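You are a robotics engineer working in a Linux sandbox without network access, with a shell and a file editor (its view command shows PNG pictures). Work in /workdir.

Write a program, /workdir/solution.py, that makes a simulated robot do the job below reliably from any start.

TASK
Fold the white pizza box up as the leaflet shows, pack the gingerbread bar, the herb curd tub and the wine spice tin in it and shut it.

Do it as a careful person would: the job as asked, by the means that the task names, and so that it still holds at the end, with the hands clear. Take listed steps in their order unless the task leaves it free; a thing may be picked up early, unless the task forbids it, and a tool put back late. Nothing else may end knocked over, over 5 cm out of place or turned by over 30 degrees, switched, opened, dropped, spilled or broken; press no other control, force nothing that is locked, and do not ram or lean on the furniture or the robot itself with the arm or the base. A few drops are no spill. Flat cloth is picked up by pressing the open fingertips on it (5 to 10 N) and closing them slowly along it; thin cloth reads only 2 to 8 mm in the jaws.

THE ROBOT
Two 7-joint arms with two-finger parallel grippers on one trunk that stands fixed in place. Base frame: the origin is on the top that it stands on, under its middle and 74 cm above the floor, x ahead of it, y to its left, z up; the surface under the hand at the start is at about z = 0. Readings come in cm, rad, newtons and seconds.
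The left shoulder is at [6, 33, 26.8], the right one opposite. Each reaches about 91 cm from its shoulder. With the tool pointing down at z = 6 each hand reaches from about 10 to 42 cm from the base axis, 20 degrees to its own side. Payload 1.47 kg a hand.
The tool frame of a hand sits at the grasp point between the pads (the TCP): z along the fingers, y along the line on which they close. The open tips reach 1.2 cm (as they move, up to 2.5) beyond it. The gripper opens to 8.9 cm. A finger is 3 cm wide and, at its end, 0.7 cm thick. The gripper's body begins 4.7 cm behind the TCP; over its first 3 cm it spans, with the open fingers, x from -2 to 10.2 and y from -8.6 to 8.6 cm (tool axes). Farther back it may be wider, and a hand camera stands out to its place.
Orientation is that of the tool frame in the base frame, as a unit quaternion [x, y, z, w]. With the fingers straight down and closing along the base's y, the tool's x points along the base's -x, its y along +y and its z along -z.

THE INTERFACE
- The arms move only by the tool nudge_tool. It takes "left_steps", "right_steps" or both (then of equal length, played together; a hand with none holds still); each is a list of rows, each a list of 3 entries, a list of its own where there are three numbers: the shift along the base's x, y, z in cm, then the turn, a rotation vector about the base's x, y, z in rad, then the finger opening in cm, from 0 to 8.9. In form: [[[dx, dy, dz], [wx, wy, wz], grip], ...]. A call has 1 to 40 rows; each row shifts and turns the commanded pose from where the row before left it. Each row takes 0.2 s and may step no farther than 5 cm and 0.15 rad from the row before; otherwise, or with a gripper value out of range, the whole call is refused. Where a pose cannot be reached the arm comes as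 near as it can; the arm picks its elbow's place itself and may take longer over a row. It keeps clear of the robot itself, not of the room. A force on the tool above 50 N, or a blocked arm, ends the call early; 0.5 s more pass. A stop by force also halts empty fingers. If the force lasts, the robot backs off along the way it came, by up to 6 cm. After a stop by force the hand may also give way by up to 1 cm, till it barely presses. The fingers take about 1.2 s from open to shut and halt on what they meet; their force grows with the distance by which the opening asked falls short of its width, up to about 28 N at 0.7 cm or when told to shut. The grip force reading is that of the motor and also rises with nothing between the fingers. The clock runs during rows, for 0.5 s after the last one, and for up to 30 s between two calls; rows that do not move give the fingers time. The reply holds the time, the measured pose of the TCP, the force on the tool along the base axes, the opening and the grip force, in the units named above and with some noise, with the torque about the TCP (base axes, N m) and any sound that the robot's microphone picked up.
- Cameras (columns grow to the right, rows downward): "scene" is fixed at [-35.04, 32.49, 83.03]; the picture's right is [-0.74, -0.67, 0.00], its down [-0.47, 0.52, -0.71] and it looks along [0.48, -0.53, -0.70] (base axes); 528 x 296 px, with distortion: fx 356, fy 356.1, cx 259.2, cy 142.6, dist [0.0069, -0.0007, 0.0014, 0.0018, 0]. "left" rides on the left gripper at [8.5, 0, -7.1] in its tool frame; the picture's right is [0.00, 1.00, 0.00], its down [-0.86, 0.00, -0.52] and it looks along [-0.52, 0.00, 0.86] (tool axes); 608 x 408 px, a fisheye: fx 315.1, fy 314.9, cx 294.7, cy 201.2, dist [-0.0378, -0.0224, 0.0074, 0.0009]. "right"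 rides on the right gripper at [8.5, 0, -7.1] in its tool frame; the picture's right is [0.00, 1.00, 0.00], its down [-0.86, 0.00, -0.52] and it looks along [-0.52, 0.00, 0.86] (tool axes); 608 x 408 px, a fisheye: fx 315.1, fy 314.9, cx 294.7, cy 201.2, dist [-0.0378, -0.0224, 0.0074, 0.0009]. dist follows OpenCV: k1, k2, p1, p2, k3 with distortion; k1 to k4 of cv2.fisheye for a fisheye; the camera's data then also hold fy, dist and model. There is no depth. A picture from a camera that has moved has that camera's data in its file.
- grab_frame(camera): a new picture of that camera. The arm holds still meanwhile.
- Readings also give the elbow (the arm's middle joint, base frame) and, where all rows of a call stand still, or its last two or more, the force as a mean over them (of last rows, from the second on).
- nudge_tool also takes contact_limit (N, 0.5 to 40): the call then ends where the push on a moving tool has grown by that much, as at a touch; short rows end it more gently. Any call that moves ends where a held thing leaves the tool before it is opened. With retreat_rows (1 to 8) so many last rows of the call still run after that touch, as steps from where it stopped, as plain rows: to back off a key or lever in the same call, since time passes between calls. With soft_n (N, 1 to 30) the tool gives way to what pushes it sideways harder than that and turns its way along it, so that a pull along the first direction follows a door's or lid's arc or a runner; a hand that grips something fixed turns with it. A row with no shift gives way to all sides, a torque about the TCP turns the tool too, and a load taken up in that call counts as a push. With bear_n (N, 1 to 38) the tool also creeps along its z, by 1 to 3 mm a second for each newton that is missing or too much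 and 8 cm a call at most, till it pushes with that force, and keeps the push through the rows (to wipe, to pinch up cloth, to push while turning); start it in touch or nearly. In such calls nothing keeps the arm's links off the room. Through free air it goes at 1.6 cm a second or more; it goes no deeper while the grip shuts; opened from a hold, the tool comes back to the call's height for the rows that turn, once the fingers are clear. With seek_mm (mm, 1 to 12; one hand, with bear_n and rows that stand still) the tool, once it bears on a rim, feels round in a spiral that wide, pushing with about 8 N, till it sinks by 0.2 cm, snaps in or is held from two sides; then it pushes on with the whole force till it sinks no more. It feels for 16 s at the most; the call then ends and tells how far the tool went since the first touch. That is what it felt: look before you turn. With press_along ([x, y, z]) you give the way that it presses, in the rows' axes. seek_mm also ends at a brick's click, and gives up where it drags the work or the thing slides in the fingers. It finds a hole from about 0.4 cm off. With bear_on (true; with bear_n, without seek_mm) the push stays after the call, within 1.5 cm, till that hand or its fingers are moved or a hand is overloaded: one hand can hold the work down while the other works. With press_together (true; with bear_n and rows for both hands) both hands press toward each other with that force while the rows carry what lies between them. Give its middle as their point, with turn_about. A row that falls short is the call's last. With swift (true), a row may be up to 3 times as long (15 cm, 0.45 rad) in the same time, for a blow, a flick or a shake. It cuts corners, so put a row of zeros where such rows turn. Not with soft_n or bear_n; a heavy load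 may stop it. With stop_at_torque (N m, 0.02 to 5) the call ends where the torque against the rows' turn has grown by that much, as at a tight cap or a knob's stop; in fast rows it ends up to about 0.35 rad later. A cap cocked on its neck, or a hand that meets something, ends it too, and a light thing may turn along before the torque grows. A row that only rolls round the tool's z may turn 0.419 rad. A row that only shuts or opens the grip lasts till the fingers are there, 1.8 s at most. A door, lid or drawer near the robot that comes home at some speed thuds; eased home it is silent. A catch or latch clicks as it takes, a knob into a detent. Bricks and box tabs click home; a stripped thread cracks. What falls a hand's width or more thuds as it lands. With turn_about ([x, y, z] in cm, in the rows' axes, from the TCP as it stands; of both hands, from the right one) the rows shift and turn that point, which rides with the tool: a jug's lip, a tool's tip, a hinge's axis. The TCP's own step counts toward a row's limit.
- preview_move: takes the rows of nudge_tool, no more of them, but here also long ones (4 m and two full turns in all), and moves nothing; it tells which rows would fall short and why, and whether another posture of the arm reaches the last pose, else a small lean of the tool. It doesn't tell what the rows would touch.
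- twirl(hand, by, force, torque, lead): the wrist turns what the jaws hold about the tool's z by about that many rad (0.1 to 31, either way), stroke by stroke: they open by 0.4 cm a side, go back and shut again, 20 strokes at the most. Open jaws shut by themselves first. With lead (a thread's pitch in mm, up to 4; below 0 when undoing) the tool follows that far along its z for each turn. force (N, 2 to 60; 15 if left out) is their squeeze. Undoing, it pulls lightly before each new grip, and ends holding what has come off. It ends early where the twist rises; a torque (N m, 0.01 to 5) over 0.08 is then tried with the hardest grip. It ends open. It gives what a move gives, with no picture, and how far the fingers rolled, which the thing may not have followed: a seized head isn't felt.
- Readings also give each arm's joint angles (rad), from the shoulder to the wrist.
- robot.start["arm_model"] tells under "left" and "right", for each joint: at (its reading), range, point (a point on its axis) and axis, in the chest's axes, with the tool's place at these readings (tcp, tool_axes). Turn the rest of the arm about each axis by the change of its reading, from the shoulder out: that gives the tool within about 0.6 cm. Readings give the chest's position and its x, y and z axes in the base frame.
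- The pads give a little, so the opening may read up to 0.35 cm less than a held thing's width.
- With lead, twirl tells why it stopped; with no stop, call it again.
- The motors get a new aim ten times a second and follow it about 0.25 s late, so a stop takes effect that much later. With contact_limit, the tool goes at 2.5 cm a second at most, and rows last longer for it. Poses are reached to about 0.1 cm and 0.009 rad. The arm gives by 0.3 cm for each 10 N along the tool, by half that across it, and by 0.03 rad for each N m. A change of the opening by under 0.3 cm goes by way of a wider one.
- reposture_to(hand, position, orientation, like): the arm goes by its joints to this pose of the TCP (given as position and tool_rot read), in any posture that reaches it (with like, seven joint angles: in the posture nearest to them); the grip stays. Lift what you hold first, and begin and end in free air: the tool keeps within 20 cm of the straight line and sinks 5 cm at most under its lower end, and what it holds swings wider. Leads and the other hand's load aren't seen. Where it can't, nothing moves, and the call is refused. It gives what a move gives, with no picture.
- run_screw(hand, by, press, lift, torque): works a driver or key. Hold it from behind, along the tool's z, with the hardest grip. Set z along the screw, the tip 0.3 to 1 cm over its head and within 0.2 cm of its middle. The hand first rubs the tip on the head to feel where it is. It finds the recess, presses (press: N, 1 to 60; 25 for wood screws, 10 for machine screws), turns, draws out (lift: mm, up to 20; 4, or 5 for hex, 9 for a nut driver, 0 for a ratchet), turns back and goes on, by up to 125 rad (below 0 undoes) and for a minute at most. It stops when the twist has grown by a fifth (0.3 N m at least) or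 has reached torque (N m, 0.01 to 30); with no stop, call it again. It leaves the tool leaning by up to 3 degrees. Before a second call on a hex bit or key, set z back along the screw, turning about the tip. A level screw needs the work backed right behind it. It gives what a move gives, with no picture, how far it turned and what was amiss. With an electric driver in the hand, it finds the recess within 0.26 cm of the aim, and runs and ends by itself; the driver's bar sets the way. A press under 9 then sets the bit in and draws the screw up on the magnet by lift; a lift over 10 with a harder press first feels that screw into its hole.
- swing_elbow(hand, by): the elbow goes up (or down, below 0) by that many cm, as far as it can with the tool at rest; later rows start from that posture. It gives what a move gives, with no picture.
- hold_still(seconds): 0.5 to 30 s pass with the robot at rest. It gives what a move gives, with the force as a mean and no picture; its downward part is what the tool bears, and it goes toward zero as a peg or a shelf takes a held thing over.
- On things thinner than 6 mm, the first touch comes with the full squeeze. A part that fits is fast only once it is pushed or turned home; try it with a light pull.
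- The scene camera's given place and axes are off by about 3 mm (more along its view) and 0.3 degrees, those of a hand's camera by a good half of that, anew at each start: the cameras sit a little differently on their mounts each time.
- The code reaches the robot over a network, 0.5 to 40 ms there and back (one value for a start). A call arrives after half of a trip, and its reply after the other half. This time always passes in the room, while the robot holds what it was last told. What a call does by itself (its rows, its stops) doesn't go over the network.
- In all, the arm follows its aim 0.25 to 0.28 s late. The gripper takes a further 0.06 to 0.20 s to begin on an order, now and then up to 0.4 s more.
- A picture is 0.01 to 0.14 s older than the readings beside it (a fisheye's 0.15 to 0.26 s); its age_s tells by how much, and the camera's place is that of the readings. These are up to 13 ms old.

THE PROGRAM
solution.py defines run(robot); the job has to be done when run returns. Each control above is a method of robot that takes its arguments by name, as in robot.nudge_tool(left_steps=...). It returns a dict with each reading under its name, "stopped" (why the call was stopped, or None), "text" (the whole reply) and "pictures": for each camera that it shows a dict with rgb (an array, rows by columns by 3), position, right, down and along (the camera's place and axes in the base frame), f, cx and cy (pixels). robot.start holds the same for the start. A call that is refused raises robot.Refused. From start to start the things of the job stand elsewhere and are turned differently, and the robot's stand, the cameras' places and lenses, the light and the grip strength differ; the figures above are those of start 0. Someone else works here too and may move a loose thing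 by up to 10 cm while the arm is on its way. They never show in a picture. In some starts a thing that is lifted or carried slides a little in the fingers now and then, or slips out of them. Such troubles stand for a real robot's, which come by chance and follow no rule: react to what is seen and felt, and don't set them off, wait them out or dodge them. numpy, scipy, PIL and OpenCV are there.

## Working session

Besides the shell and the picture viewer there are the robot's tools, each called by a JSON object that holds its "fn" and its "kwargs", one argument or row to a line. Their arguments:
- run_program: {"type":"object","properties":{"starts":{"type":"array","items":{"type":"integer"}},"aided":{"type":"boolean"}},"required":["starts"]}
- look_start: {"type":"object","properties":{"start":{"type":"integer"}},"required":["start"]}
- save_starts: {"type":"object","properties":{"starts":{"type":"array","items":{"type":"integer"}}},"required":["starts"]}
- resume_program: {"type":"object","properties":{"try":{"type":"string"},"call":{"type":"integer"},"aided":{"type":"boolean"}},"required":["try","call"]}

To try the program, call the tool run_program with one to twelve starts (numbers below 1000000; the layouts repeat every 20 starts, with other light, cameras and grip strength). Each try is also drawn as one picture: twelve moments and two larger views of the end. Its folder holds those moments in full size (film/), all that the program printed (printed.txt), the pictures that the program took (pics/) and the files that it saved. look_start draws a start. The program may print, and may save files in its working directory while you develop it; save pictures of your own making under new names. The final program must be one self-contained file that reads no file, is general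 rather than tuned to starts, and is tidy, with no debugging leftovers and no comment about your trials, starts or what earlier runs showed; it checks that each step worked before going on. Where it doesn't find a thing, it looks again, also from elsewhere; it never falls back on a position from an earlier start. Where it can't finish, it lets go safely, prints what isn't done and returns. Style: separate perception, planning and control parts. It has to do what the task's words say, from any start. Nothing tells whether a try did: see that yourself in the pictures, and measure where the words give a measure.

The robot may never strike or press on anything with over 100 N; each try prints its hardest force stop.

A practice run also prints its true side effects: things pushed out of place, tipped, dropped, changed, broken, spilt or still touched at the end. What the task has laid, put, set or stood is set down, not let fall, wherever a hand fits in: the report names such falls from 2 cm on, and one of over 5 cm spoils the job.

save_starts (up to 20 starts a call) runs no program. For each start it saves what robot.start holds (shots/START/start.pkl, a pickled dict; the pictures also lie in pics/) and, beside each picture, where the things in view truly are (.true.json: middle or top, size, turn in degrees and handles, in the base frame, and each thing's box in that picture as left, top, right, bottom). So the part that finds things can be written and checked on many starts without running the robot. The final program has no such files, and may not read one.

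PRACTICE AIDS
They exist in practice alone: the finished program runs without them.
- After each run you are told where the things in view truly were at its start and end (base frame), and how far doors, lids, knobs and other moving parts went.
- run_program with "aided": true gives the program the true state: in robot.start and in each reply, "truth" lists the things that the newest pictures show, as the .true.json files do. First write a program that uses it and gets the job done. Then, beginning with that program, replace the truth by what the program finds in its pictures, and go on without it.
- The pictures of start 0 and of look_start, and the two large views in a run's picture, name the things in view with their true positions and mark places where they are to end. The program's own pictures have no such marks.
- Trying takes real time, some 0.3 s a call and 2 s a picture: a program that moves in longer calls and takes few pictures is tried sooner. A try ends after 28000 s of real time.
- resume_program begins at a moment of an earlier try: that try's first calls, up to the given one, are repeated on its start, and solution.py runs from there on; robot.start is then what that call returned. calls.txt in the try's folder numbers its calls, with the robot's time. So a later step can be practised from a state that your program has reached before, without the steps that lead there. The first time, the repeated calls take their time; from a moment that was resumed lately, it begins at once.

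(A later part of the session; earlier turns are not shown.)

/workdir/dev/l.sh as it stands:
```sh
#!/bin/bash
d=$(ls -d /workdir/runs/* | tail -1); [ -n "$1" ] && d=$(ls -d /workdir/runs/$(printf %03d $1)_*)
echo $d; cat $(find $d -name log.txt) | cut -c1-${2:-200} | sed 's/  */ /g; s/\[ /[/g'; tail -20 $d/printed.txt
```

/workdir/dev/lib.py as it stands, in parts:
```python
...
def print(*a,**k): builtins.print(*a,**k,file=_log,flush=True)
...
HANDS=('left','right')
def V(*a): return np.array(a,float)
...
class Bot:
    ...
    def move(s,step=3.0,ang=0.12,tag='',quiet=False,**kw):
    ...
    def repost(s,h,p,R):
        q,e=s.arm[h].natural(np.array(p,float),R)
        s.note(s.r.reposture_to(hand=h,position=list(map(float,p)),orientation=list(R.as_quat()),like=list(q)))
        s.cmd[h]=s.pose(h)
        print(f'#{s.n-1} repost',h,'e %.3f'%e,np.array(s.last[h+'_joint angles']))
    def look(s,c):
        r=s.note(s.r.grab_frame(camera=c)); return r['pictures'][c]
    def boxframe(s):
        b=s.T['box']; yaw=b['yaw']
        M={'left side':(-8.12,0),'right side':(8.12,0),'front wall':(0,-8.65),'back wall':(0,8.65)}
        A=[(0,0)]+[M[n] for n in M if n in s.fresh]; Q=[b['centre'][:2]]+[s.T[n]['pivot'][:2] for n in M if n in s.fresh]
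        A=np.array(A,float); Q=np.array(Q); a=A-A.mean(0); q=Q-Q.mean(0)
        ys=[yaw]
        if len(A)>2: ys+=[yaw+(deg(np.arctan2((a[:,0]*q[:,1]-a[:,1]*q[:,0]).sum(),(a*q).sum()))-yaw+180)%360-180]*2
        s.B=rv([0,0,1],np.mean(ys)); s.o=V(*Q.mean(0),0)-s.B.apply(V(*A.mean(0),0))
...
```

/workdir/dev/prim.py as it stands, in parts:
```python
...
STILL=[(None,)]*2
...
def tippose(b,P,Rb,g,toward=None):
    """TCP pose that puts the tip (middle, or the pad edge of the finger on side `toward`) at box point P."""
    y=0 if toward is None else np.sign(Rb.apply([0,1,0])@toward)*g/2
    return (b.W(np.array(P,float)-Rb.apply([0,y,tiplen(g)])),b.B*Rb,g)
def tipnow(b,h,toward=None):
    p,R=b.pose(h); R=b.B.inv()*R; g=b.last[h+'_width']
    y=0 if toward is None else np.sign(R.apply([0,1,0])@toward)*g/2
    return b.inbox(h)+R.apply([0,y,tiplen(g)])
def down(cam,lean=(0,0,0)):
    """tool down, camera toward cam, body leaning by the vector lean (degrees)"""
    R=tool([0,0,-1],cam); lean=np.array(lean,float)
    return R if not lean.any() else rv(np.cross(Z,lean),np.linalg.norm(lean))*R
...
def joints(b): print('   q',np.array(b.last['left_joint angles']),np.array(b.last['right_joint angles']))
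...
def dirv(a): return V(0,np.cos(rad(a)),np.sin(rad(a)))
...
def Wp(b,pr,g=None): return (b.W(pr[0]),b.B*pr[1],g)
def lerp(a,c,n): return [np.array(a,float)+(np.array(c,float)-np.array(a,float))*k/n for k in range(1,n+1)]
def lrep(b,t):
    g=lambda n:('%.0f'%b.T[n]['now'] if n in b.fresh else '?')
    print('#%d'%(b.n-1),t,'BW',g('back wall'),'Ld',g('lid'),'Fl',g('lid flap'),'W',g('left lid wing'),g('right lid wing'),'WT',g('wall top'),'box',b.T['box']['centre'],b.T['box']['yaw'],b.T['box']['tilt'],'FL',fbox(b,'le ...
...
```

{"fn": "resume_program", "kwargs": {
  "try": "046_start1",
  "call": 291,
  "aided": true
}}

```text
start 1: the program ran to its end; ended at 548 s after 22 calls; force stops 0; side effects: none; picture: runs/049_start1/film.png
truly, at the start (base frame, cm): white pizza box middle [16.6, -8.4, 0.2], turned -174.0 degrees; gingerbread bar middle [33.4, -47.8, 1.0], turned 51.0 degrees; white pizza box inside top [16.7, -8.6, 0.3], turned -174.0 degrees; herb curd tub middle [19.0, 18.1, 1.3], turned 158.0 degrees; wine spice tin middle [33.4, 19.9, 1.1], turned -19.0 degrees; leaflet middle [49.8, -11.4, 13.3], turned -93.0 degrees; white pizza box left front ear middle [26.0, 3.9, 0.2], turned to -0.0 degrees (shut 90.0, open 0.0); white pizza box left lid wing middle [28.4, -29.2, 0.2], turned to 0.0 degrees (shut 90.0, open 0.0); white pizza box left back ear middle [28.3, -18.2, 0.2], turned to 0.0 degrees (shut 90.0, open 0.0); white pizza box left side middle [27.1, -7.3, 0.2], turned to 0.0 degrees (shut 90.0, open 0.0); white pizza box lid middle [18.9, -29.9, 0.2], turned to 0.0 degrees (shut 90.0, open 0.0); white pizza box back wall middle [17.8, -19.4, 0.2], turned to -0.0 degrees (shut 90.0, open 0.0); white pizza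 box lid flap middle [19.9, -39.9, 0.2], turned to 0.0 degrees (shut 90.0, open 0.0); white pizza box front wall middle [15.5, 2.6, 0.2], turned to -0.0 degrees (shut 90.0, open 0.0); white pizza box wall top middle [15.2, 5.4, 0.2], turned to -0.0 degrees (shut 90.0, open 0.0); white pizza box inner wall middle [14.9, 8.0, 0.2], turned to 0.0 degrees (shut 90.0, open 0.0)
truly, at the end (base frame, cm): white pizza box middle [20.3, 0.1, 0.2], turned -90.0 degrees; gingerbread bar middle [24.8, 0.4, 1.3], turned 91.0 degrees; white pizza box inside top [20.4, 0.1, 0.3], turned -90.0 degrees; herb curd tub middle [17.9, -3.2, 1.6], turned 158.0 degrees; wine spice tin middle [17.8, 3.5, 1.4], turned -19.0 degrees; white pizza box right lid wing middle [21.2, -7.7, 7.6], turned to 87.2 degrees (shut 90.0, open 0.0); white pizza box left lid wing middle [21.2, 7.9, 7.6], turned to 87.6 degrees (shut 90.0, open 0.0); white pizza box right side middle [20.3, -8.1, 2.6], turned to 89.4 degrees (shut 90.0, open 0.0); white pizza box lid flap middle [13.6, 0.1, 12.3], turned to 56.7 degrees (shut 90.0, open 0.0); white pizza box left side middle [20.3, 8.2, 2.6], turned to 89.8 degrees (shut 90.0, open 0.0); white pizza box right front ear middle [11.9, -5.2, 2.6], turned to 89.6 degrees (shut 90.0, open 0.0); white pizza box left front ear middle [11.9, 5.3, 2.6], turned to 89.6 degrees (shut 90.0, open 0.0); white pizza box lid middle [22.4, 0.1, 9.0], turned to 65.8 degrees (shut 90.0, open 0.0); white pizza box wall top middle [11.9, 0.1, 5.0], turned to 82.6 degrees (shut 90.0, open 0.0); white pizza box inner wall middle [12.3, 0.1, 2.7], turned to 96.5 degrees (shut 90.0, open 0.0); white pizza box right back ear middle [28.6, -5.4, 2.6], turned to 89.2 degrees (shut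 90.0, open 0.0)
truly, parts that move: white pizza box left front ear turns from 90 (shut) to 0 (open) degrees: -0 at the start, -0 to 89.6 on the way, 89.6 at the end; white pizza box left lid wing turns from 90 (shut) to 0 (open) degrees: 0 at the start, 0 to 104.1 on the way, 87.6 at the end; white pizza box left back ear turns from 90 (shut) to 0 (open) degrees: 0 at the start, 0 to 89.1 on the way, 89.1 at the end; white pizza box left side turns from 90 (shut) to 0 (open) degrees: 0 at the start, 0 to 89.8 on the way, 89.8 at the end; white pizza box lid turns from 90 (shut) to 0 (open) degrees: 0 at the start, 0 to 67.2 on the way, 65.8 at the end; white pizza box back wall turns from 90 (shut) to 0 (open) degrees: -0 at the start, -0 to 70.5 on the way, 70.5 at the end; white pizza box lid flap turns from 90 (shut) to 0 (open) degrees: 0 at the start, 0 to 56.7 on the way, 56.7 at the end; white pizza box front wall turns from 90 (shut) to 0 (open) degrees: -0 at the start, -0 to 89.4 on the way, 89.4 at the end
```

```bash
cd /workdir; dev/l.sh
```

```text
/workdir/runs/049_start1
#3 repost left e 0.000 [0.33 -0.41 0.04 2.51 0.12 1.01 1.87]
#4 repost right e 0.000 [0.34 -0.4 0.04 2.51 0.11 1. 1.88]
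#6 beside BW 35 Ld 15 Fl 57 W 64 64 WT ? box [20.3, 0.1, 0.2] -90.0 0 FL [-0.6 -0.6 0.5] FR [0.2 -0.9 0.4] w 0.02 0.0
 ears [85.3, 84.8, 89.8, 89.4] [32.9, 0.1, 2.9]
#8 squeezed BW 33 Ld 16 Fl 57 W 104 104 WT ? box [20.3, 0.1, 0.2] -90.0 0 FL [-4.5 0.2 0.5] FR [5.4 0.4 -0.6] w 0.02 0.0
 ears [85.0, 84.4, 89.8, 89.4] [33.0, 0.1, 2.8]
#10 (55, 30, 0.4) BW 50 Ld 32 Fl 57 W 102 102 WT ? box [19.8, 0.0, 0.2] -90.0 0 FL [-2.6 1.4 -0.1] FR [1.8 -0.2 0.4] w 0.02 0.0
 ears [86.9, 86.6, 89.8, 89.4] [31.6, 0.1, 3.9]
#12 (72, 42, 1) BW 70 Ld 40 Fl 57 W 100 101 WT ? box [19.8, 0.0, 0.2] -90.0 0 FL [-4.5 1. 0.6] FR [3.4 -1.1 0.7] w 0.02 0.0
 ears [88.3, 88.2, 89.8, 89.4] [30.1, 0.1, 4.7]
#14 (86, 52, 1.6) BW ? Ld 48 Fl 57 W 96 100 WT 83 box [19.8, 0.1, 0.2] -90.0 0 FL [-4.5 -0.2 0.2] FR [4.7 -0.5 0.5] w 0.02 0.0
 ears [89.1, 89.0, 89.8, 89.4] [29.2, 0.1, 4.9]
#16 (90, 62, 2.0) BW ? Ld 59 Fl 57 W 99 100 WT 83 box [19.9, 0.1, 0.2] -90.0 0 FL [-4.8 0.1 1. ] FR [4.3 -1.1 0.2] w 0.02 0.0
 ears ['?', '?', 89.8, 89.4] [29.1, 0.1, 4.9]
#18 (90, 73, 2.2) BW ? Ld 67 Fl 57 W 100 99 WT 83 box [20.3, 0.0, 0.2] -90.0 0 FL [-4.1 0.8 1. ] FR [3.5 -0.8 -0.9] w 0.02 0.0
 ears ['?', '?', 89.8, 89.4] [29.4, 0.0, 4.9]
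 q [0.78 -0.59 0.49 3. 0.49 0.65 2.38] [0.8 -0.58 0.46 3. 0.48 0.65 2.39]
#20 let go BW ? Ld 66 Fl 57 W 88 87 WT 83 box [20.3, 0.1, 0.2] -90.0 0 FL [-0.4 -0.4 -0.2] FR [-0.4 -0.1 -0.2] w 0.02 0.0
 ears ['?', '?', 89.8, 89.4] [29.4, 0.1, 4.9]
#22 up BW ? Ld 66 Fl 57 W 88 87 WT 83 box [20.3, 0.1, 0.2] -90.0 0 FL [-0.9 0. 1. ] FR [0. 0.4 0.6] w 0.02 0.0
 ears ['?', 89.2, 89.8, 89.4] [29.4, 0.1, 4.9]
```

```bash
cd /workdir
cat dev/lib.py dev/prim.py - > solution.py <<'E'
def lrep2(b,t):
    lrep(b,t); print('     ',b.T['lid']['pivot'] if 'lid' in b.fresh else '',b.T['lid flap']['pivot'] if 'lid flap' in b.fresh else '',tipnow(b,'left'))
def run(robot):
    b=Bot(robot); b.look('scene'); b.boxframe(); b.grip={h:0 for h in HANDS}; lrep2(b,'start')
    b.move(**{h:[(b.cmd[h][0]+b.B.apply(X)*sg*6+4*Z,)] for h,sg in (('left',-1),('right',1))},quiet=True)
    Rs=down(X,Y*8); st=lambda y,z:tippose(b,V(0,y,z)+Rs.apply(Y)*.7*np.sign(Rs.apply(Y)[1]),Rs,0)
    b.repost('right',*st(11,20)[:2]); b.move(right=[st(11,4)],quiet=True); b.move(right=[st(9.0,4)],step=.5,quiet=True); lrep2(b,'stop')
    Rp=down(Y,-Y*5-X*10)
    def P(e,a,r=2.3,off=0):
        root=V(0,8.75,5)+16.25*dirv(180-e); d=dirv(180+a); n=dirv(90+a)
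        return tippose(b,root+r*d+(.15+off)*n-Rp.apply(X)*1.5,Rp,0)
    b.repost('left',*P(29,28,off=8)[:2]); joints(b)
    b.move(left=[P(29,28,off=.5)],quiet=True); b.look('left'); lrep2(b,'above')
    t=(29,28,2.3,.5)
    for u in ((26,35,2.3,0),(25,60,2.3,.2),(24,85,2.3,.35),(18,85,2.3,.35),(10,88,2.3,.35)):
        b.move(left=[P(*q) if 0 else P(q[0],q[1],q[2],-q[3] if u[0]<26 else q[3]) for q in lerp(t,u,5)]+STILL,step=.6,quiet=True); b.look('scene'); lrep2(b,u); t=u
    b.look('left'); b.look('right')
    b.move(left=[(b.cmd['left'][0]-b.B.apply(Y)*1.5+Z*.3,),(b.cmd['left'][0]-b.B.apply(Y)*1.5+Z*6,)],step=1,quiet=True,free=True); b.look('scene'); lrep2(b,'off')
    b.move(left=[tippose(b,(0,-5.5,10),Rp,0),tippose(b,(0,-5.5,5.6),Rp,0)]+STILL,step=.6,quiet=True); b.look('scene'); lrep2(b,'press')
    b.move(left=[tippose(b,(0,-5.5,5.2),Rp,0)]+STILL,step=.2,quiet=True); b.look('scene'); lrep2(b,'press')
    b.move(left=[tippose(b,(0,-5.5,12),Rp,0),tippose(b,(-15,0,18),Rp,0)],right=[st(11,4),st(11,12),(V(28,-20,20),)],quiet=True); b.look('scene'); lrep2(b,'end')
    robot.hold_still(seconds=20); b.look('scene'); b.look('right'); lrep2(b,'later')
E
```

```text
(no output)
```

{"fn": "resume_program", "kwargs": {
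  "try": "049_start1",
  "call": 313,
  "aided": true
}}

```text
start 1: the program ran to its end; ended at 599 s after 31 calls; force stops 0; side effects: none; picture: runs/050_start1/film.png
truly, at the start (base frame, cm): white pizza box middle [16.6, -8.4, 0.2], turned -174.0 degrees; gingerbread bar middle [33.4, -47.8, 1.0], turned 51.0 degrees; white pizza box inside top [16.7, -8.6, 0.3], turned -174.0 degrees; herb curd tub middle [19.0, 18.1, 1.3], turned 158.0 degrees; wine spice tin middle [33.4, 19.9, 1.1], turned -19.0 degrees; leaflet middle [49.8, -11.4, 13.3], turned -93.0 degrees; white pizza box left front ear middle [26.0, 3.9, 0.2], turned to -0.0 degrees (shut 90.0, open 0.0); white pizza box left lid wing middle [28.4, -29.2, 0.2], turned to 0.0 degrees (shut 90.0, open 0.0); white pizza box left back ear middle [28.3, -18.2, 0.2], turned to 0.0 degrees (shut 90.0, open 0.0); white pizza box left side middle [27.1, -7.3, 0.2], turned to 0.0 degrees (shut 90.0, open 0.0); white pizza box lid middle [18.9, -29.9, 0.2], turned to 0.0 degrees (shut 90.0, open 0.0); white pizza box back wall middle [17.8, -19.4, 0.2], turned to -0.0 degrees (shut 90.0, open 0.0); white pizza box lid flap middle [19.9, -39.9, 0.2], turned to 0.0 degrees (shut 90.0, open 0.0); white pizza box front wall middle [15.5, 2.6, 0.2], turned to -0.0 degrees (shut 90.0, open 0.0); white pizza box wall top middle [15.2, 5.4, 0.2], turned to -0.0 degrees (shut 90.0, open 0.0); white pizza box inner wall middle [14.9, 8.0, 0.2], turned to 0.0 degrees (shut 90.0, open 0.0)
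truly, at the end (base frame, cm): white pizza box middle [17.7, 0.1, 0.2], turned -88.0 degrees; gingerbread bar middle [22.2, 0.6, 1.3], turned 93.0 degrees; white pizza box inside top [17.9, 0.1, 0.3], turned -88.0 degrees; herb curd tub middle [15.6, -3.2, 1.6], turned 160.0 degrees; wine spice tin middle [15.3, 3.5, 1.4], turned -17.0 degrees; white pizza box left lid wing middle [28.3, 9.0, 12.1], turned to 64.4 degrees (shut 90.0, open 0.0); white pizza box right lid wing middle [28.9, -8.0, 12.1], turned to 63.9 degrees (shut 90.0, open 0.0); white pizza box lid flap middle [28.9, 0.5, 20.8], turned to 63.1 degrees (shut 90.0, open 0.0); white pizza box left side middle [17.5, 8.3, 2.6], turned to 89.7 degrees (shut 90.0, open 0.0); white pizza box lid middle [30.2, 0.6, 11.7], turned to 41.7 degrees (shut 90.0, open 0.0); white pizza box left back ear middle [26.0, 5.9, 2.6], turned to 86.3 degrees (shut 90.0, open 0.0); white pizza box right back ear middle [26.4, -5.0, 2.6], turned to 85.9 degrees (shut 90.0, open 0.0); white pizza box right side middle [18.0, -8.0, 2.6], turned to 89.3 degrees (shut 90.0, open 0.0); white pizza box wall top middle [9.4, -0.1, 5.0], turned to 82.6 degrees (shut 90.0, open 0.0); white pizza box back wall middle [28.1, 0.5, 1.9], turned to 45.2 degrees (shut 90.0, open 0.0); leaflet middle [49.8, -11.4, 13.3], turned -93.0 degrees
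truly, parts that move: white pizza box left front ear turns from 90 (shut) to 0 (open) degrees: -0 at the start, -0 to 89.6 on the way, 89.6 at the end; white pizza box left lid wing turns from 90 (shut) to 0 (open) degrees: 0 at the start, 0 to 104.1 on the way, 64.4 at the end; white pizza box left back ear turns from 90 (shut) to 0 (open) degrees: 0 at the start, 0 to 89.2 on the way, 86.3 at the end; white pizza box left side turns from 90 (shut) to 0 (open) degrees: 0 at the start, 0 to 89.8 on the way, 89.7 at the end; white pizza box lid turns from 90 (shut) to 0 (open) degrees: 0 at the start, 0 to 80.9 on the way, 41.7 at the end; white pizza box back wall turns from 90 (shut) to 0 (open) degrees: -0 at the start, -0 to 84.5 on the way, 45.2 at the end; white pizza box lid flap turns from 90 (shut) to 0 (open) degrees: 0 at the start, 0 to 118.6 on the way, 63.1 at the end; white pizza box front wall turns from 90 (shut) to 0 (open) degrees: -0 at the start, -0 to 89.4 on the way, 89.4 at the end
```

```bash
cd /workdir; dev/l.sh
```

```text
/workdir/runs/050_start1
#1 start BW ? Ld 66 Fl 57 W 88 87 WT 83 box [20.3, 0.1, 0.2] -90.0 0 FL [-0.6 -0.3 0.6] FR [-0.2 0. -1.3] w 0.02 0.0
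 [29.4, 0.1, 4.9] [15.4, 0.1, 13.1] [-15.32 -4.13 14.12]
#3 repost right e 0.000 [0.8 -0.07 0.05 2.12 0.12 1.19 2.37]
#5 stop BW 84 Ld 64 Fl 57 W 88 87 WT 83 box [19.5, 0.1, 0.2] -90.0 0 FL [0.9 -1.1 0. ] FR [-0.3 0.3 0.4] w 0.02 0.0
 [28.7, 0.1, 4.9] [14.7, 0.1, 13.4] [-21.12 -4.15 17.99]
#6 repost left e 0.000 [1.51 -0.63 0.07 2.69 -0.07 0.91 1.61]
 q [1.51 -0.63 0.07 2.69 -0.07 0.91 1.61] [0.81 0.15 0.09 2.38 0.14 0.7 2.35]
#8 above BW 84 Ld 64 Fl 62 W 88 87 WT 83 box [19.5, 0.1, 0.2] -90.0 0 FL [0.5 -1.1 1. ] FR [0.1 0.4 -1.3] w 0.02 0.0
 [28.7, 0.1, 4.9] [14.8, 0.1, 13.5] [0.11 -9.35 12.25]
#10 (26, 35, 2.3, 0) BW 84 Ld 66 Fl 77 W ? 87 WT 83 box [19.5, 0.1, 0.2] -90.0 0 FL [0.6 -0.5 1.5] FR [-0.2 0.4 0.1] w 0.02 0.0
 [28.7, 0.1, 4.9] [14.4, 0.1, 12.9] [0.07 -9.33 10.8 ]
#12 (25, 60, 2.3, 0.2) BW 84 Ld 68 Fl 96 W 88 ? WT 83 box [19.6, 0.1, 0.2] -90.0 0 FL [0.2 -1.9 1.7] FR [0.1 1.7 0.1] w 0.02 0.0
 [28.7, 0.1, 4.9] [14.3, 0.1, 12.4] [0.01 -8.68 9.74]
#14 (24, 85, 2.3, 0.35) BW 84 Ld 69 Fl 119 W 88 ? WT 83 box [19.6, 0.1, 0.2] -90.0 0 FL [0.3 -2.9 0.6] FR [-0.2 2.1 -0.4] w 0.02 0.0
 [28.7, 0.1, 4.9] [14.2, 0.1, 12.3] [0.01 -7.64 9.1 ]
#16 (18, 85, 2.3, 0.35) BW 84 Ld 69 Fl 109 W 88 ? WT 83 box [19.6, 0.1, 0.2] -90.0 0 FL [0.1 -1.1 0.4] FR [-0.2 1.2 -0.4] w 0.02 0.0
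 [28.7, 0.1, 4.9] [14.2, 0.1, 12.3] [0. -8.25 7.46]
#18 (10, 88, 2.3, 0.35) BW 84 Ld 69 Fl 100 W 88 ? WT 83 box [19.6, 0.1, 0.2] -90.0 0 FL [0.5 -1.3 0.4] FR [-0.5 1.2 0.5] w 0.02 0.0
 [28.7, 0.1, 4.9] [14.2, 0.1, 12.3] [0.06 -8.62 5.38]
#22 off BW 84 Ld 61 Fl 63 W 88 87 WT 83 box [19.6, 0.1, 0.2] -90.0 0 FL [0.1 -0.4 0.6] FR [0.1 -0.1 0.3] w 0.02 0.0
 [28.7, 0.1, 4.9] [15.3, 0.1, 14.2] [-0.01 -10.1 11.44]
#24 press BW 56 Ld 68 Fl 64 W 64 64 WT 83 box [18.5, 0.0, 0.1] -89.0 0 FL [-0.3 -4.9 8.5] FR [-0.1 9.1 0.2] w 0.02 0.0
 [29.9, 0.2, 4.1] [20.6, 0.0, 17.6] [0.22 -5.48 6.01]
#26 press BW 43 Ld 81 Fl 64 W 64 64 WT 83 box [17.8, 0.0, 0.2] -89.0 0 FL [-0.4 -1.9 5.2] FR [-0.3 4.3 1.1] w 0.02 0.0
 [29.9, 0.2, 3.4] [20.8, 0.0, 16.9] [0.19 -5.53 5.43]
#28 end BW 45 Ld 42 Fl 63 W 64 64 WT 83 box [17.7, 0.1, 0.2] -88.0 0 FL [-0.2 -0.4 -0.1] FR [-0. -0.1 -0.7] w 0.02 0.0
 [29.8, 0.6, 3.6] [30.6, 0.6, 19.8] [-15.18 -0.02 17.94]
#30 later BW 45 Ld 42 Fl 63 W 64 64 WT 83 box [17.7, 0.1, 0.2] -88.0 0 FL [-0.2 -0.4 -0.1] FR [-0. -0.1 -0.7] w 0.02 0.0
 [29.8, 0.6, 3.6] [30.6, 0.6, 19.8] [-15.18 -0.02 17.94]
```

```bash
cd /workdir
cat dev/lib.py dev/prim.py - > solution.py <<'E'
def lrep2(b,t):
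    lrep(b,t); print('     ',b.T['lid']['pivot'] if 'lid' in b.fresh else '',b.T['lid flap']['pivot'] if 'lid flap' in b.fresh else '',tipnow(b,'left'))
def run(robot):
    b=Bot(robot); b.look('scene'); b.boxframe(); b.grip={h:0 for h in HANDS}; lrep2(b,'start')
    b.move(**{h:[(b.cmd[h][0]+b.B.apply(X)*sg*6+4*Z,)] for h,sg in (('left',-1),('right',1))},quiet=True)
    Rs=down(-X,Y*12)
    def top(e,s=5.0,up=0): return tippose(b,V(0,8.85,5)+s*dirv(180-e)+(.15+up)*dirv(90-e)+.7*Y,Rs,0)
    b.repost('right',*top(29,up=12)[:2]); b.move(right=[top(29,up=1)],quiet=True)
    b.move(right=[top(21)]+STILL,step=.4,quiet=True); b.look('scene'); lrep2(b,'lid 21')
    Rp=down(X,-Y*10-X*12)
    def P(y,z): return tippose(b,V(0,y,z)-Rp.apply(Y)*.7*np.sign(Rp.apply(Y)[1]),Rp,0)
    b.repost('left',*Wp(b,(V(-12,-10,19),Rp))[:2]); joints(b)
    b.move(left=[P(-11.2,14),P(-11.2,5.7)],quiet=True); b.look('scene'); lrep2(b,'before')
    b.move(left=[P(-7.2,5.7)]+STILL,step=.5,quiet=True); b.look('scene'); lrep2(b,'in')
    for e in (15,9):
        b.move(right=[top(e)]+STILL,step=.2,quiet=True); b.look('scene'); lrep2(b,e)
    b.look('left'); b.look('right')
    b.move(left=[P(-9.5,5.9),P(-9.5,11)],step=1,quiet=True,free=True); b.look('scene'); lrep2(b,'off')
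    b.move(left=[P(-5,11),P(-5,5.6)]+STILL,step=.6,quiet=True); b.look('scene'); lrep2(b,'press')
    b.move(left=[P(-5,5.15)]+STILL,step=.2,quiet=True); b.look('scene'); lrep2(b,'press')
    b.move(left=[P(-5,12),tippose(b,(-18,0,18),Rp,0)],right=[top(0,up=7),(V(28,-20,20),)],quiet=True); b.look('scene'); lrep2(b,'end')
    robot.hold_still(seconds=20); b.look('scene'); b.look('right'); lrep2(b,'later')
E
```

```text
(no output)
```

{"fn": "resume_program", "kwargs": {
  "try": "049_start1",
  "call": 313,
  "aided": true
}}

```text
start 1: the program ran to its end; ended at 600 s after 28 calls; force stops 0; side effects: none; picture: runs/051_start1/film.png
truly, at the start (base frame, cm): white pizza box middle [16.6, -8.4, 0.2], turned -174.0 degrees; gingerbread bar middle [33.4, -47.8, 1.0], turned 51.0 degrees; white pizza box inside top [16.7, -8.6, 0.3], turned -174.0 degrees; herb curd tub middle [19.0, 18.1, 1.3], turned 158.0 degrees; wine spice tin middle [33.4, 19.9, 1.1], turned -19.0 degrees; leaflet middle [49.8, -11.4, 13.3], turned -93.0 degrees; white pizza box left front ear middle [26.0, 3.9, 0.2], turned to -0.0 degrees (shut 90.0, open 0.0); white pizza box left lid wing middle [28.4, -29.2, 0.2], turned to 0.0 degrees (shut 90.0, open 0.0); white pizza box left back ear middle [28.3, -18.2, 0.2], turned to 0.0 degrees (shut 90.0, open 0.0); white pizza box left side middle [27.1, -7.3, 0.2], turned to 0.0 degrees (shut 90.0, open 0.0); white pizza box lid middle [18.9, -29.9, 0.2], turned to 0.0 degrees (shut 90.0, open 0.0); white pizza box back wall middle [17.8, -19.4, 0.2], turned to -0.0 degrees (shut 90.0, open 0.0); white pizza box lid flap middle [19.9, -39.9, 0.2], turned to 0.0 degrees (shut 90.0, open 0.0); white pizza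 box front wall middle [15.5, 2.6, 0.2], turned to -0.0 degrees (shut 90.0, open 0.0); white pizza box wall top middle [15.2, 5.4, 0.2], turned to -0.0 degrees (shut 90.0, open 0.0); white pizza box inner wall middle [14.9, 8.0, 0.2], turned to 0.0 degrees (shut 90.0, open 0.0)
truly, at the end (base frame, cm): white pizza box middle [21.1, 0.2, 0.2], turned -91.0 degrees; white pizza box inside top [21.3, 0.2, 0.3], turned -91.0 degrees; white pizza box left side middle [21.2, 8.3, 2.6], turned to 89.8 degrees (shut 90.0, open 0.0); white pizza box right lid wing middle [21.3, -7.6, 3.5], turned to 87.6 degrees (shut 90.0, open 0.0); white pizza box right side middle [21.1, -8.0, 2.6], turned to 89.4 degrees (shut 90.0, open 0.0); white pizza box lid middle [21.8, 0.1, 5.3], turned to 88.8 degrees (shut 90.0, open 0.0); white pizza box lid flap middle [11.7, 0.3, 6.0], turned to -6.2 degrees (shut 90.0, open 0.0); white pizza box wall top middle [12.8, 0.2, 5.0], turned to 82.6 degrees (shut 90.0, open 0.0); leaflet middle [49.8, -11.4, 13.3], turned -93.0 degrees; white pizza box inner wall middle [13.2, 0.2, 2.7], turned to 96.5 degrees (shut 90.0, open 0.0); white pizza box front wall middle [12.5, 0.2, 2.6], turned to 89.5 degrees (shut 90.0, open 0.0); white pizza box back wall middle [29.9, 0.1, 2.6], turned to 88.7 degrees (shut 90.0, open 0.0); white pizza box right front ear middle [12.7, -5.0, 2.6], turned to 89.6 degrees (shut 90.0, open 0.0)
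truly, parts that move: white pizza box left front ear turns from 90 (shut) to 0 (open) degrees: -0 at the start, -0 to 89.6 on the way, 89.6 at the end; white pizza box left lid wing turns from 90 (shut) to 0 (open) degrees: 0 at the start, 0 to 87.8 on the way, 87.7 at the end; white pizza box left back ear turns from 90 (shut) to 0 (open) degrees: 0 at the start, 0 to 90 on the way, 89.5 at the end; white pizza box left side turns from 90 (shut) to 0 (open) degrees: 0 at the start, 0 to 89.8 on the way, 89.8 at the end; white pizza box lid turns from 90 (shut) to 0 (open) degrees: 0 at the start, 0 to 89.2 on the way, 88.8 at the end; white pizza box back wall turns from 90 (shut) to 0 (open) degrees: -0 at the start, -0 to 90.5 on the way, 88.7 at the end; white pizza box lid flap turns from 90 (shut) to 0 (open) degrees: 0 at the start, -30.1 to 68.8 on the way, -6.2 at the end; white pizza box front wall turns from 90 (shut) to 0 (open) degrees: -0 at the start, -0 to 89.5 on the way, 89.5 at the end
```

```bash
cd /workdir; dev/l.sh
```

```text
/workdir/runs/051_start1
#1 start BW 84 Ld 66 Fl 57 W 88 87 WT 83 box [20.3, 0.1, 0.2] -90.0 0 FL [-0.6 -0.3 0.6] FR [-0.2 0. -1.3] w 0.02 0.0
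 [29.4, 0.1, 4.9] [15.4, 0.1, 13.1] [-15.31 -4.11 14.12]
#3 repost right e 0.000 [0.83 -0.03 0. 2.13 0.16 1.19 -0.82]
#6 lid 21 BW 87 Ld 68 Fl 57 W 88 87 WT 83 box [20.3, 0.1, 0.2] -90.0 0 FL [0.9 -1.1 0. ] FR [1.4 -0.7 3.7] w 0.02 0.0
 [29.2, 0.1, 4.9] [14.4, 0.1, 11.8] [-21.11 -4.13 18. ]
#7 repost left e 0.000 [1.51 -1.29 0.03 3.05 -0.15 1.17 -0.01]
 q [1.51 -1.29 0.03 3.05 -0.15 1.17 -0.01] [0.87 0.03 0.08 2.42 0.23 0.83 -0.78]
#9 before BW 87 Ld 68 Fl 57 W 88 87 WT 83 box [20.3, 0.1, 0.2] -90.0 0 FL [-0.3 -0.5 -0.8] FR [-0.9 0.1 3. ] w 0.02 0.0
 [29.2, 0.1, 4.9] [14.3, 0.1, 11.8] [-0.04 -11.96 5.74]
#11 in BW 84 Ld 70 Fl 69 W 88 87 WT 83 box [21.0, 0.1, 0.2] -90.0 0 FL [-0.5 -12.3 3.2] FR [1.5 9. 6.3] w 0.02 0.0
 [30.2, 0.0, 4.9] [15.7, 0.1, 12.3] [-0.06 -8.2 5.8 ]
#13 15 BW 84 Ld 70 Fl 68 W 88 87 WT 83 box [21.1, 0.1, 0.1] -91.0 0 FL [-1. -12.7 0.4] FR [2.6 9.9 14.8] w 0.02 0.0
 [30.3, 0.0, 4.9] [15.7, 0.2, 12.2] [-0.14 -8.24 5.7 ]
#15 9 BW 84 Ld 70 Fl 68 W 88 87 WT 83 box [21.1, 0.2, 0.1] -91.0 0 FL [-2.1 -14.1 -1.3] FR [5.7 9.3 23.3] w 0.02 0.0
 [30.3, 0.1, 4.9] [15.7, 0.2, 12.1] [-0.22 -8.27 5.56]
#19 off BW 90 Ld 78 Fl -6 W 88 88 WT 83 box [21.1, 0.2, 0.2] -91.0 0 FL [-0.7 -0.5 0.4] FR [-1.9 -0.1 2.9] w 0.02 0.0
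 [29.8, 0.1, 5.0] [13.8, 0.3, 8.3] [-0.1 -10.29 10.84]
#21 press BW 90 Ld 88 Fl -11 W 88 88 WT 83 box [21.1, 0.2, 0.2] -91.0 0 FL [-2.6 1.9 8.2] FR [0.8 0.7 -0.1] w 0.02 0.0
 [29.8, 0.1, 5.0] [13.5, 0.2, 5.3] [0.04 -5.73 5.66]
#23 press BW 90 Ld 89 Fl -30 W 88 88 WT 83 box [21.1, 0.2, 0.2] -91.0 0 FL [-3.7 2.5 13. ] FR [-1. 0.9 0.2] w 0.02 0.0
 [29.8, 0.1, 5.0] [13.5, 0.2, 5.1] [0.04 -5.7 5.53]
#25 end BW 89 Ld 89 Fl -6 W 88 88 WT 83 box [21.1, 0.2, 0.2] -91.0 0 FL [-0.6 0. -0.2] FR [-0.4 0.6 0. ] w 0.02 0.0
 [29.9, 0.1, 5.0] [13.6, 0.2, 5.7] [-18. -0.23 17.73]
#27 later BW 89 Ld 89 Fl -6 W ? 88 WT 83 box [21.1, 0.2, 0.2] -91.0 0 FL [-0.6 0. -0.2] FR [-0.4 0.6 0. ] w 0.02 0.0
 [29.9, 0.1, 5.0] [13.6, 0.2, 5.7] [-18. -0.23 17.73]
```

```bash
cd /workdir
cat dev/lib.py dev/prim.py - > solution.py <<'E'
def lrep2(b,t):
    lrep(b,t); print('     ',b.T['lid']['pivot'] if 'lid' in b.fresh else '',b.T['lid flap']['pivot'] if 'lid flap' in b.fresh else '',tipnow(b,'left'))
def run(robot):
    b=Bot(robot); b.look('scene'); b.boxframe(); b.grip={h:0 for h in HANDS}; lrep2(b,'start')
    b.move(**{h:[(b.cmd[h][0]+b.B.apply(X)*sg*6+4*Z,)] for h,sg in (('left',-1),('right',1))},quiet=True)
    Rs=down(-X,Y*12); H=V(0,8.85,4.95)
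    def top(e,s=6.5,up=0): return tippose(b,H+s*dirv(180-e)+(up)*dirv(90-e)-Rs.apply(Y)*.7*np.sign(-Rs.apply(Y)[1]),Rs,0)
    b.repost('right',*top(29,up=12)[:2]); b.move(right=[top(29,up=1)],quiet=True)
    b.move(right=[top(22)]+STILL,step=.4,quiet=True); b.look('scene'); lrep2(b,'lid 22')
    Rp=down(X,-Y*12-X*10)
    def P(e,a,r=2.4,off=0):
        c=H+16.25*dirv(180-e)+r*dirv(180+a)+(.15+off)*dirv(90+a); c[2]=max(c[2],5.7)
        return tippose(b,c-Rp.apply(Y)*.7*np.sign(Rp.apply(Y)[1]),Rp,0)
    b.repost('left',*Wp(b,(V(-12,-10,21),Rp))[:2]); joints(b)
    b.move(left=[P(22,25,off=3),P(22,25,off=.6)],quiet=True); b.look('scene'); lrep2(b,'before')
    b.move(left=[P(22,a) for a in (35,45,55,65,75,85)]+STILL,step=.5,quiet=True); b.look('scene'); lrep2(b,'in')
    for es in ((20,18,16),(14,12,10),(8,)):
        b.move(right=[top(e) for e in es]+STILL,left=[P(e,88) for e in es]+STILL,quiet=True); b.look('scene'); lrep2(b,es)
    b.look('left'); b.look('right')
    p=b.cmd['left'][0]-b.B.apply(Y)*1.8
    b.move(left=[(p,),(p+Z*6,),(p+Z*12-b.B.apply(X)*14,)],step=1,quiet=True,free=True); b.look('scene'); lrep2(b,'off')
    b.move(right=[top(8,up=1),top(8,13,up=1),top(0,13,.1)]+STILL,step=.6,quiet=True); b.look('scene'); lrep2(b,'press')
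    b.move(right=[top(0,13,-.2)]+STILL,step=.2,quiet=True); b.look('scene'); lrep2(b,'press')
    b.move(right=[top(0,13,up=7),(V(28,-20,20),)],quiet=True); b.look('scene'); lrep2(b,'end')
    robot.hold_still(seconds=20); b.look('scene'); b.look('right'); lrep2(b,'later')
E
```

```text
(no output)
```

{"fn": "resume_program", "kwargs": {
  "try": "049_start1",
  "call": 313,
  "aided": true
}}

```text
start 1: the program ran to its end; ended at 602 s after 30 calls; force stops 0; side effects: none; picture: runs/052_start1/film.png
truly, at the start (base frame, cm): white pizza box middle [16.6, -8.4, 0.2], turned -174.0 degrees; gingerbread bar middle [33.4, -47.8, 1.0], turned 51.0 degrees; white pizza box inside top [16.7, -8.6, 0.3], turned -174.0 degrees; herb curd tub middle [19.0, 18.1, 1.3], turned 158.0 degrees; wine spice tin middle [33.4, 19.9, 1.1], turned -19.0 degrees; leaflet middle [49.8, -11.4, 13.3], turned -93.0 degrees; white pizza box left front ear middle [26.0, 3.9, 0.2], turned to -0.0 degrees (shut 90.0, open 0.0); white pizza box left lid wing middle [28.4, -29.2, 0.2], turned to 0.0 degrees (shut 90.0, open 0.0); white pizza box left back ear middle [28.3, -18.2, 0.2], turned to 0.0 degrees (shut 90.0, open 0.0); white pizza box left side middle [27.1, -7.3, 0.2], turned to 0.0 degrees (shut 90.0, open 0.0); white pizza box lid middle [18.9, -29.9, 0.2], turned to 0.0 degrees (shut 90.0, open 0.0); white pizza box back wall middle [17.8, -19.4, 0.2], turned to -0.0 degrees (shut 90.0, open 0.0); white pizza box lid flap middle [19.9, -39.9, 0.2], turned to 0.0 degrees (shut 90.0, open 0.0); white pizza box front wall middle [15.5, 2.6, 0.2], turned to -0.0 degrees (shut 90.0, open 0.0); white pizza box wall top middle [15.2, 5.4, 0.2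], turned to -0.0 degrees (shut 90.0, open 0.0); white pizza box inner wall middle [14.9, 8.0, 0.2], turned to 0.0 degrees (shut 90.0, open 0.0)
truly, at the end (base frame, cm): white pizza box middle [20.9, 0.2, 0.2], turned -90.0 degrees; white pizza box inside top [21.1, 0.2, 0.3], turned -90.0 degrees; white pizza box lid flap middle [11.4, 0.2, 5.2], turned to 13.4 degrees (shut 90.0, open 0.0); white pizza box wall top middle [12.5, 0.2, 5.0], turned to 82.6 degrees (shut 90.0, open 0.0); white pizza box left side middle [20.9, 8.4, 2.6], turned to 89.8 degrees (shut 90.0, open 0.0); white pizza box right lid wing middle [21.1, -7.6, 3.4], turned to 87.6 degrees (shut 90.0, open 0.0); white pizza box right side middle [20.9, -8.0, 2.6], turned to 89.4 degrees (shut 90.0, open 0.0); white pizza box front wall middle [12.2, 0.2, 2.6], turned to 89.5 degrees (shut 90.0, open 0.0); white pizza box inner wall middle [12.9, 0.2, 2.7], turned to 96.4 degrees (shut 90.0, open 0.0); white pizza box right back ear middle [29.2, -5.2, 2.6], turned to 89.5 degrees (shut 90.0, open 0.0); white pizza box lid middle [21.5, 0.2, 5.3], turned to 89.0 degrees (shut 90.0, open 0.0); leaflet middle [49.8, -11.4, 13.3], turned -93.0 degrees; white pizza box right front ear middle [12.6, -5.1, 2.6], turned to 89.6 degrees (shut 90.0, open 0.0); white pizza box back wall middle [29.6, 0.2, 2.6], turned to 88.7 degrees (shut 90.0, open 0.0)
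truly, parts that move: white pizza box left front ear turns from 90 (shut) to 0 (open) degrees: -0 at the start, -0 to 89.6 on the way, 89.6 at the end; white pizza box left lid wing turns from 90 (shut) to 0 (open) degrees: 0 at the start, 0 to 87.8 on the way, 87.8 at the end; white pizza box left back ear turns from 90 (shut) to 0 (open) degrees: 0 at the start, 0 to 89.6 on the way, 89.5 at the end; white pizza box left side turns from 90 (shut) to 0 (open) degrees: 0 at the start, 0 to 89.8 on the way, 89.8 at the end; white pizza box lid turns from 90 (shut) to 0 (open) degrees: 0 at the start, 0 to 89.3 on the way, 89 at the end; white pizza box back wall turns from 90 (shut) to 0 (open) degrees: -0 at the start, -0 to 90 on the way, 88.7 at the end; white pizza box lid flap turns from 90 (shut) to 0 (open) degrees: 0 at the start, -7.3 to 90.4 on the way, 13.4 at the end; white pizza box front wall turns from 90 (shut) to 0 (open) degrees: -0 at the start, -0 to 89.5 on the way, 89.5 at the end
```

```bash
cd /workdir; dev/l.sh
```

```text
/workdir/runs/052_start1
#1 start BW 84 Ld 66 Fl 57 W 88 87 WT 83 box [20.3, 0.1, 0.2] -90.0 0 FL [-0.6 -0.3 0.6] FR [-0.2 0. -1.3] w 0.02 0.0
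 [29.4, 0.1, 4.9] [15.4, 0.1, 13.1] [-15.31 -4.11 14.12]
#3 repost right e 0.000 [0.84 -0.06 0.01 2.15 0.17 1.2 -0.79]
#6 lid 22 BW 88 Ld 70 Fl 57 W 88 87 WT 83 box [20.3, 0.1, 0.2] -90.0 0 FL [0.4 0.6 0.1] FR [-0.5 -0.1 3.5] w 0.02 0.0
 [29.1, 0.1, 4.9] [14.1, 0.1, 11.2] [-21.13 -4.12 17.98]
#7 repost left e 0.000 [1.52 -1.23 0.06 2.97 -0.16 1.23 0.01]
 q [1.52 -1.23 0.06 2.97 -0.16 1.23 0.01] [0.9 -0.01 0.09 2.45 0.24 0.83 -0.76]
#9 before BW 88 Ld 70 Fl 57 W 88 87 WT 83 box [20.3, 0.1, 0.2] -90.0 0 FL [0.8 -1.3 -0.2] FR [-0.9 -0.2 2.2] w 0.02 0.0
 [29.1, 0.1, 4.9] [14.0, 0.1, 11.1] [-0.03 -9.53 10.58]
#11 in BW 85 Ld 74 Fl 90 W 88 87 WT 83 box [20.7, 0.1, 0.2] -90.0 0 FL [1.2 -2.8 0.7] FR [0.2 3.4 2.2] w 0.02 0.0
 [29.8, 0.1, 4.9] [14.6, 0.1, 10.8] [-0.04 -7.44 8.58]
#13 (20, 18, 16) BW 86 Ld 80 Fl 87 W 88 88 WT 83 box [20.9, 0.1, 0.2] -90.0 0 FL [0.2 -2.3 -0.6] FR [-1. 1.5 2.3] w 0.02 0.0
 [29.9, 0.1, 4.9] [14.1, 0.1, 9.0] [-0.03 -7.83 6.8 ]
#15 (14, 12, 10) BW 86 Ld 80 Fl 86 W 88 88 WT 83 box [20.9, 0.1, 0.1] -90.0 0 FL [-0.1 -4. 3.6] FR [4.4 1.1 16.3] w 0.02 0.0
 [29.9, 0.1, 4.9] [14.1, 0.1, 9.0] [0.04 -8.2 5.61]
#17 (8,) BW 86 Ld 80 Fl 86 W 88 88 WT 83 box [20.9, 0.1, 0.1] -90.0 0 FL [0.5 -0.1 1.2] FR [5.9 0.3 20.2] w 0.02 0.0
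 [29.9, 0.1, 4.9] [14.1, 0.1, 9.0] [0.02 -8.21 5.56]
#21 off BW 86 Ld 80 Fl 85 W 88 88 WT 83 box [20.9, 0.2, 0.1] -90.0 0 FL [0.8 -0.1 0.6] FR [5.4 -1. 19.5] w 0.02 0.0
 [29.9, 0.2, 4.9] [14.1, 0.2, 9.0] [-14.14 -10.04 17.49]
#23 press BW 90 Ld 88 Fl 9 W 88 88 WT 83 box [20.9, 0.2, 0.2] -90.0 0 FL [0.1 -0.4 0.7] FR [4.2 0.1 11.8] w 0.02 0.0
 [29.6, 0.2, 5.0] [13.3, 0.2, 5.4] [-14.09 -10.01 17.54]
#25 press BW 90 Ld 89 Fl -7 W 88 88 WT 83 box [20.9, 0.2, 0.2] -90.0 0 FL [0. 0.4 0.9] FR [4.8 -0.4 15.8] w 0.02 0.0
 [29.6, 0.2, 4.9] [13.3, 0.2, 5.3] [-14.09 -10.01 17.54]
#27 end BW 89 Ld 89 Fl 13 W 88 88 WT 83 box [20.9, 0.2, 0.2] -90.0 0 FL [-0.2 -0.8 -1.2] FR [-0.3 0. 0.1] w 0.02 0.0
 [29.7, 0.2, 5.0] [13.4, 0.2, 5.6] [-14.09 -10.01 17.54]
#29 later BW 89 Ld 89 Fl 13 W ? 88 WT 83 box [20.9, 0.2, 0.2] -90.0 0 FL [-0.2 -0.8 -1.2] FR [-0.3 0. 0.1] w 0.02 0.0
 [29.7, 0.2, 5.0] [13.4, 0.2, 5.6] [-14.09 -10.01 17.54]
```

```bash
cd /workdir
python3 - <<'E'
s=open('solution.py').read()
s=s.replace("def top(e,s=6.5,up=0)","def top(e,s=5,up=0)").replace("def P(e,a,r=2.4,off=0)","def P(e,a,r=2.9,off=0)").replace("c[2]=max(c[2],5.7)","c[2]=max(c[2],5.7); c[1]+=1.1*np.clip((a-45)/40,0,1)")
s=s.replace("left=[P(e,88) for e in es]+STILL,quiet=True); b.look('scene'); lrep2(b,es)","left=[P(e,88) for e in es]+STILL,quiet=True); b.look('scene'); lrep2(b,es)")
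s=s.replace("p=b.cmd['left'][0]-b.B.apply(Y)*1.8","p=b.cmd['left'][0]-b.B.apply(Y)*2.8")
open('solution.py','w').write(s)
E
```

```text
(no output)
```

{"fn": "resume_program", "kwargs": {
  "try": "049_start1",
  "call": 313,
  "aided": true
}}

```text
start 1: the program ran to its end; ended at 604 s after 30 calls; force stops 0; side effects: none; picture: runs/053_start1/film.png
truly, at the start (base frame, cm): white pizza box middle [16.6, -8.4, 0.2], turned -174.0 degrees; gingerbread bar middle [33.4, -47.8, 1.0], turned 51.0 degrees; white pizza box inside top [16.7, -8.6, 0.3], turned -174.0 degrees; herb curd tub middle [19.0, 18.1, 1.3], turned 158.0 degrees; wine spice tin middle [33.4, 19.9, 1.1], turned -19.0 degrees; leaflet middle [49.8, -11.4, 13.3], turned -93.0 degrees; white pizza box left front ear middle [26.0, 3.9, 0.2], turned to -0.0 degrees (shut 90.0, open 0.0); white pizza box left lid wing middle [28.4, -29.2, 0.2], turned to 0.0 degrees (shut 90.0, open 0.0); white pizza box left back ear middle [28.3, -18.2, 0.2], turned to 0.0 degrees (shut 90.0, open 0.0); white pizza box left side middle [27.1, -7.3, 0.2], turned to 0.0 degrees (shut 90.0, open 0.0); white pizza box lid middle [18.9, -29.9, 0.2], turned to 0.0 degrees (shut 90.0, open 0.0); white pizza box back wall middle [17.8, -19.4, 0.2], turned to -0.0 degrees (shut 90.0, open 0.0); white pizza box lid flap middle [19.9, -39.9, 0.2], turned to 0.0 degrees (shut 90.0, open 0.0); white pizza box front wall middle [15.5, 2.6, 0.2], turned to -0.0 degrees (shut 90.0, open 0.0); white pizza box wall top middle [15.2, 5.4, 0.2], turned to -0.0 degrees (shut 90.0, open 0.0); white pizza box inner wall middle [14.9, 8.0, 0.2], turned to 0.0 degrees (shut 90.0, open 0.0)
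truly, at the end (base frame, cm): white pizza box middle [21.2, 0.1, 0.2], turned -90.0 degrees; white pizza box inside top [21.3, 0.1, 0.3], turned -90.0 degrees; white pizza box wall top middle [12.8, 0.1, 5.0], turned to 82.7 degrees (shut 90.0, open 0.0); white pizza box left side middle [21.2, 8.2, 2.6], turned to 89.8 degrees (shut 90.0, open 0.0); white pizza box right lid wing middle [21.5, -7.7, 2.8], turned to 87.8 degrees (shut 90.0, open 0.0); white pizza box right side middle [21.2, -8.1, 2.6], turned to 89.4 degrees (shut 90.0, open 0.0); white pizza box right back ear middle [29.5, -5.4, 2.6], turned to 89.5 degrees (shut 90.0, open 0.0); white pizza box front wall middle [12.5, 0.1, 2.6], turned to 89.5 degrees (shut 90.0, open 0.0); white pizza box inner wall middle [13.2, 0.1, 2.7], turned to 96.4 degrees (shut 90.0, open 0.0); white pizza box lid flap middle [13.6, 0.1, 2.5], turned to 86.5 degrees (shut 90.0, open 0.0); white pizza box lid middle [21.8, 0.1, 4.7], turned to 93.4 degrees (shut 90.0, open 0.0); leaflet middle [49.8, -11.4, 13.3], turned -93.0 degrees; white pizza box right front ear middle [12.8, -5.2, 2.6], turned to 89.6 degrees (shut 90.0, open 0.0); white pizza box back wall middle [29.9, 0.1, 2.6], turned to 88.4 degrees (shut 90.0, open 0.0)
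truly, parts that move: white pizza box left front ear turns from 90 (shut) to 0 (open) degrees: -0 at the start, -0 to 89.6 on the way, 89.6 at the end; white pizza box left lid wing turns from 90 (shut) to 0 (open) degrees: 0 at the start, 0 to 87.8 on the way, 87.8 at the end; white pizza box left back ear turns from 90 (shut) to 0 (open) degrees: 0 at the start, 0 to 89.5 on the way, 89.5 at the end; white pizza box left side turns from 90 (shut) to 0 (open) degrees: 0 at the start, 0 to 89.8 on the way, 89.8 at the end; white pizza box lid turns from 90 (shut) to 0 (open) degrees: 0 at the start, 0 to 93.4 on the way, 93.4 at the end; white pizza box back wall turns from 90 (shut) to 0 (open) degrees: -0 at the start, -0 to 88.5 on the way, 88.4 at the end; white pizza box lid flap turns from 90 (shut) to 0 (open) degrees: 0 at the start, 0 to 121.9 on the way, 86.5 at the end; white pizza box front wall turns from 90 (shut) to 0 (open) degrees: -0 at the start, -0 to 89.5 on the way, 89.5 at the end
```

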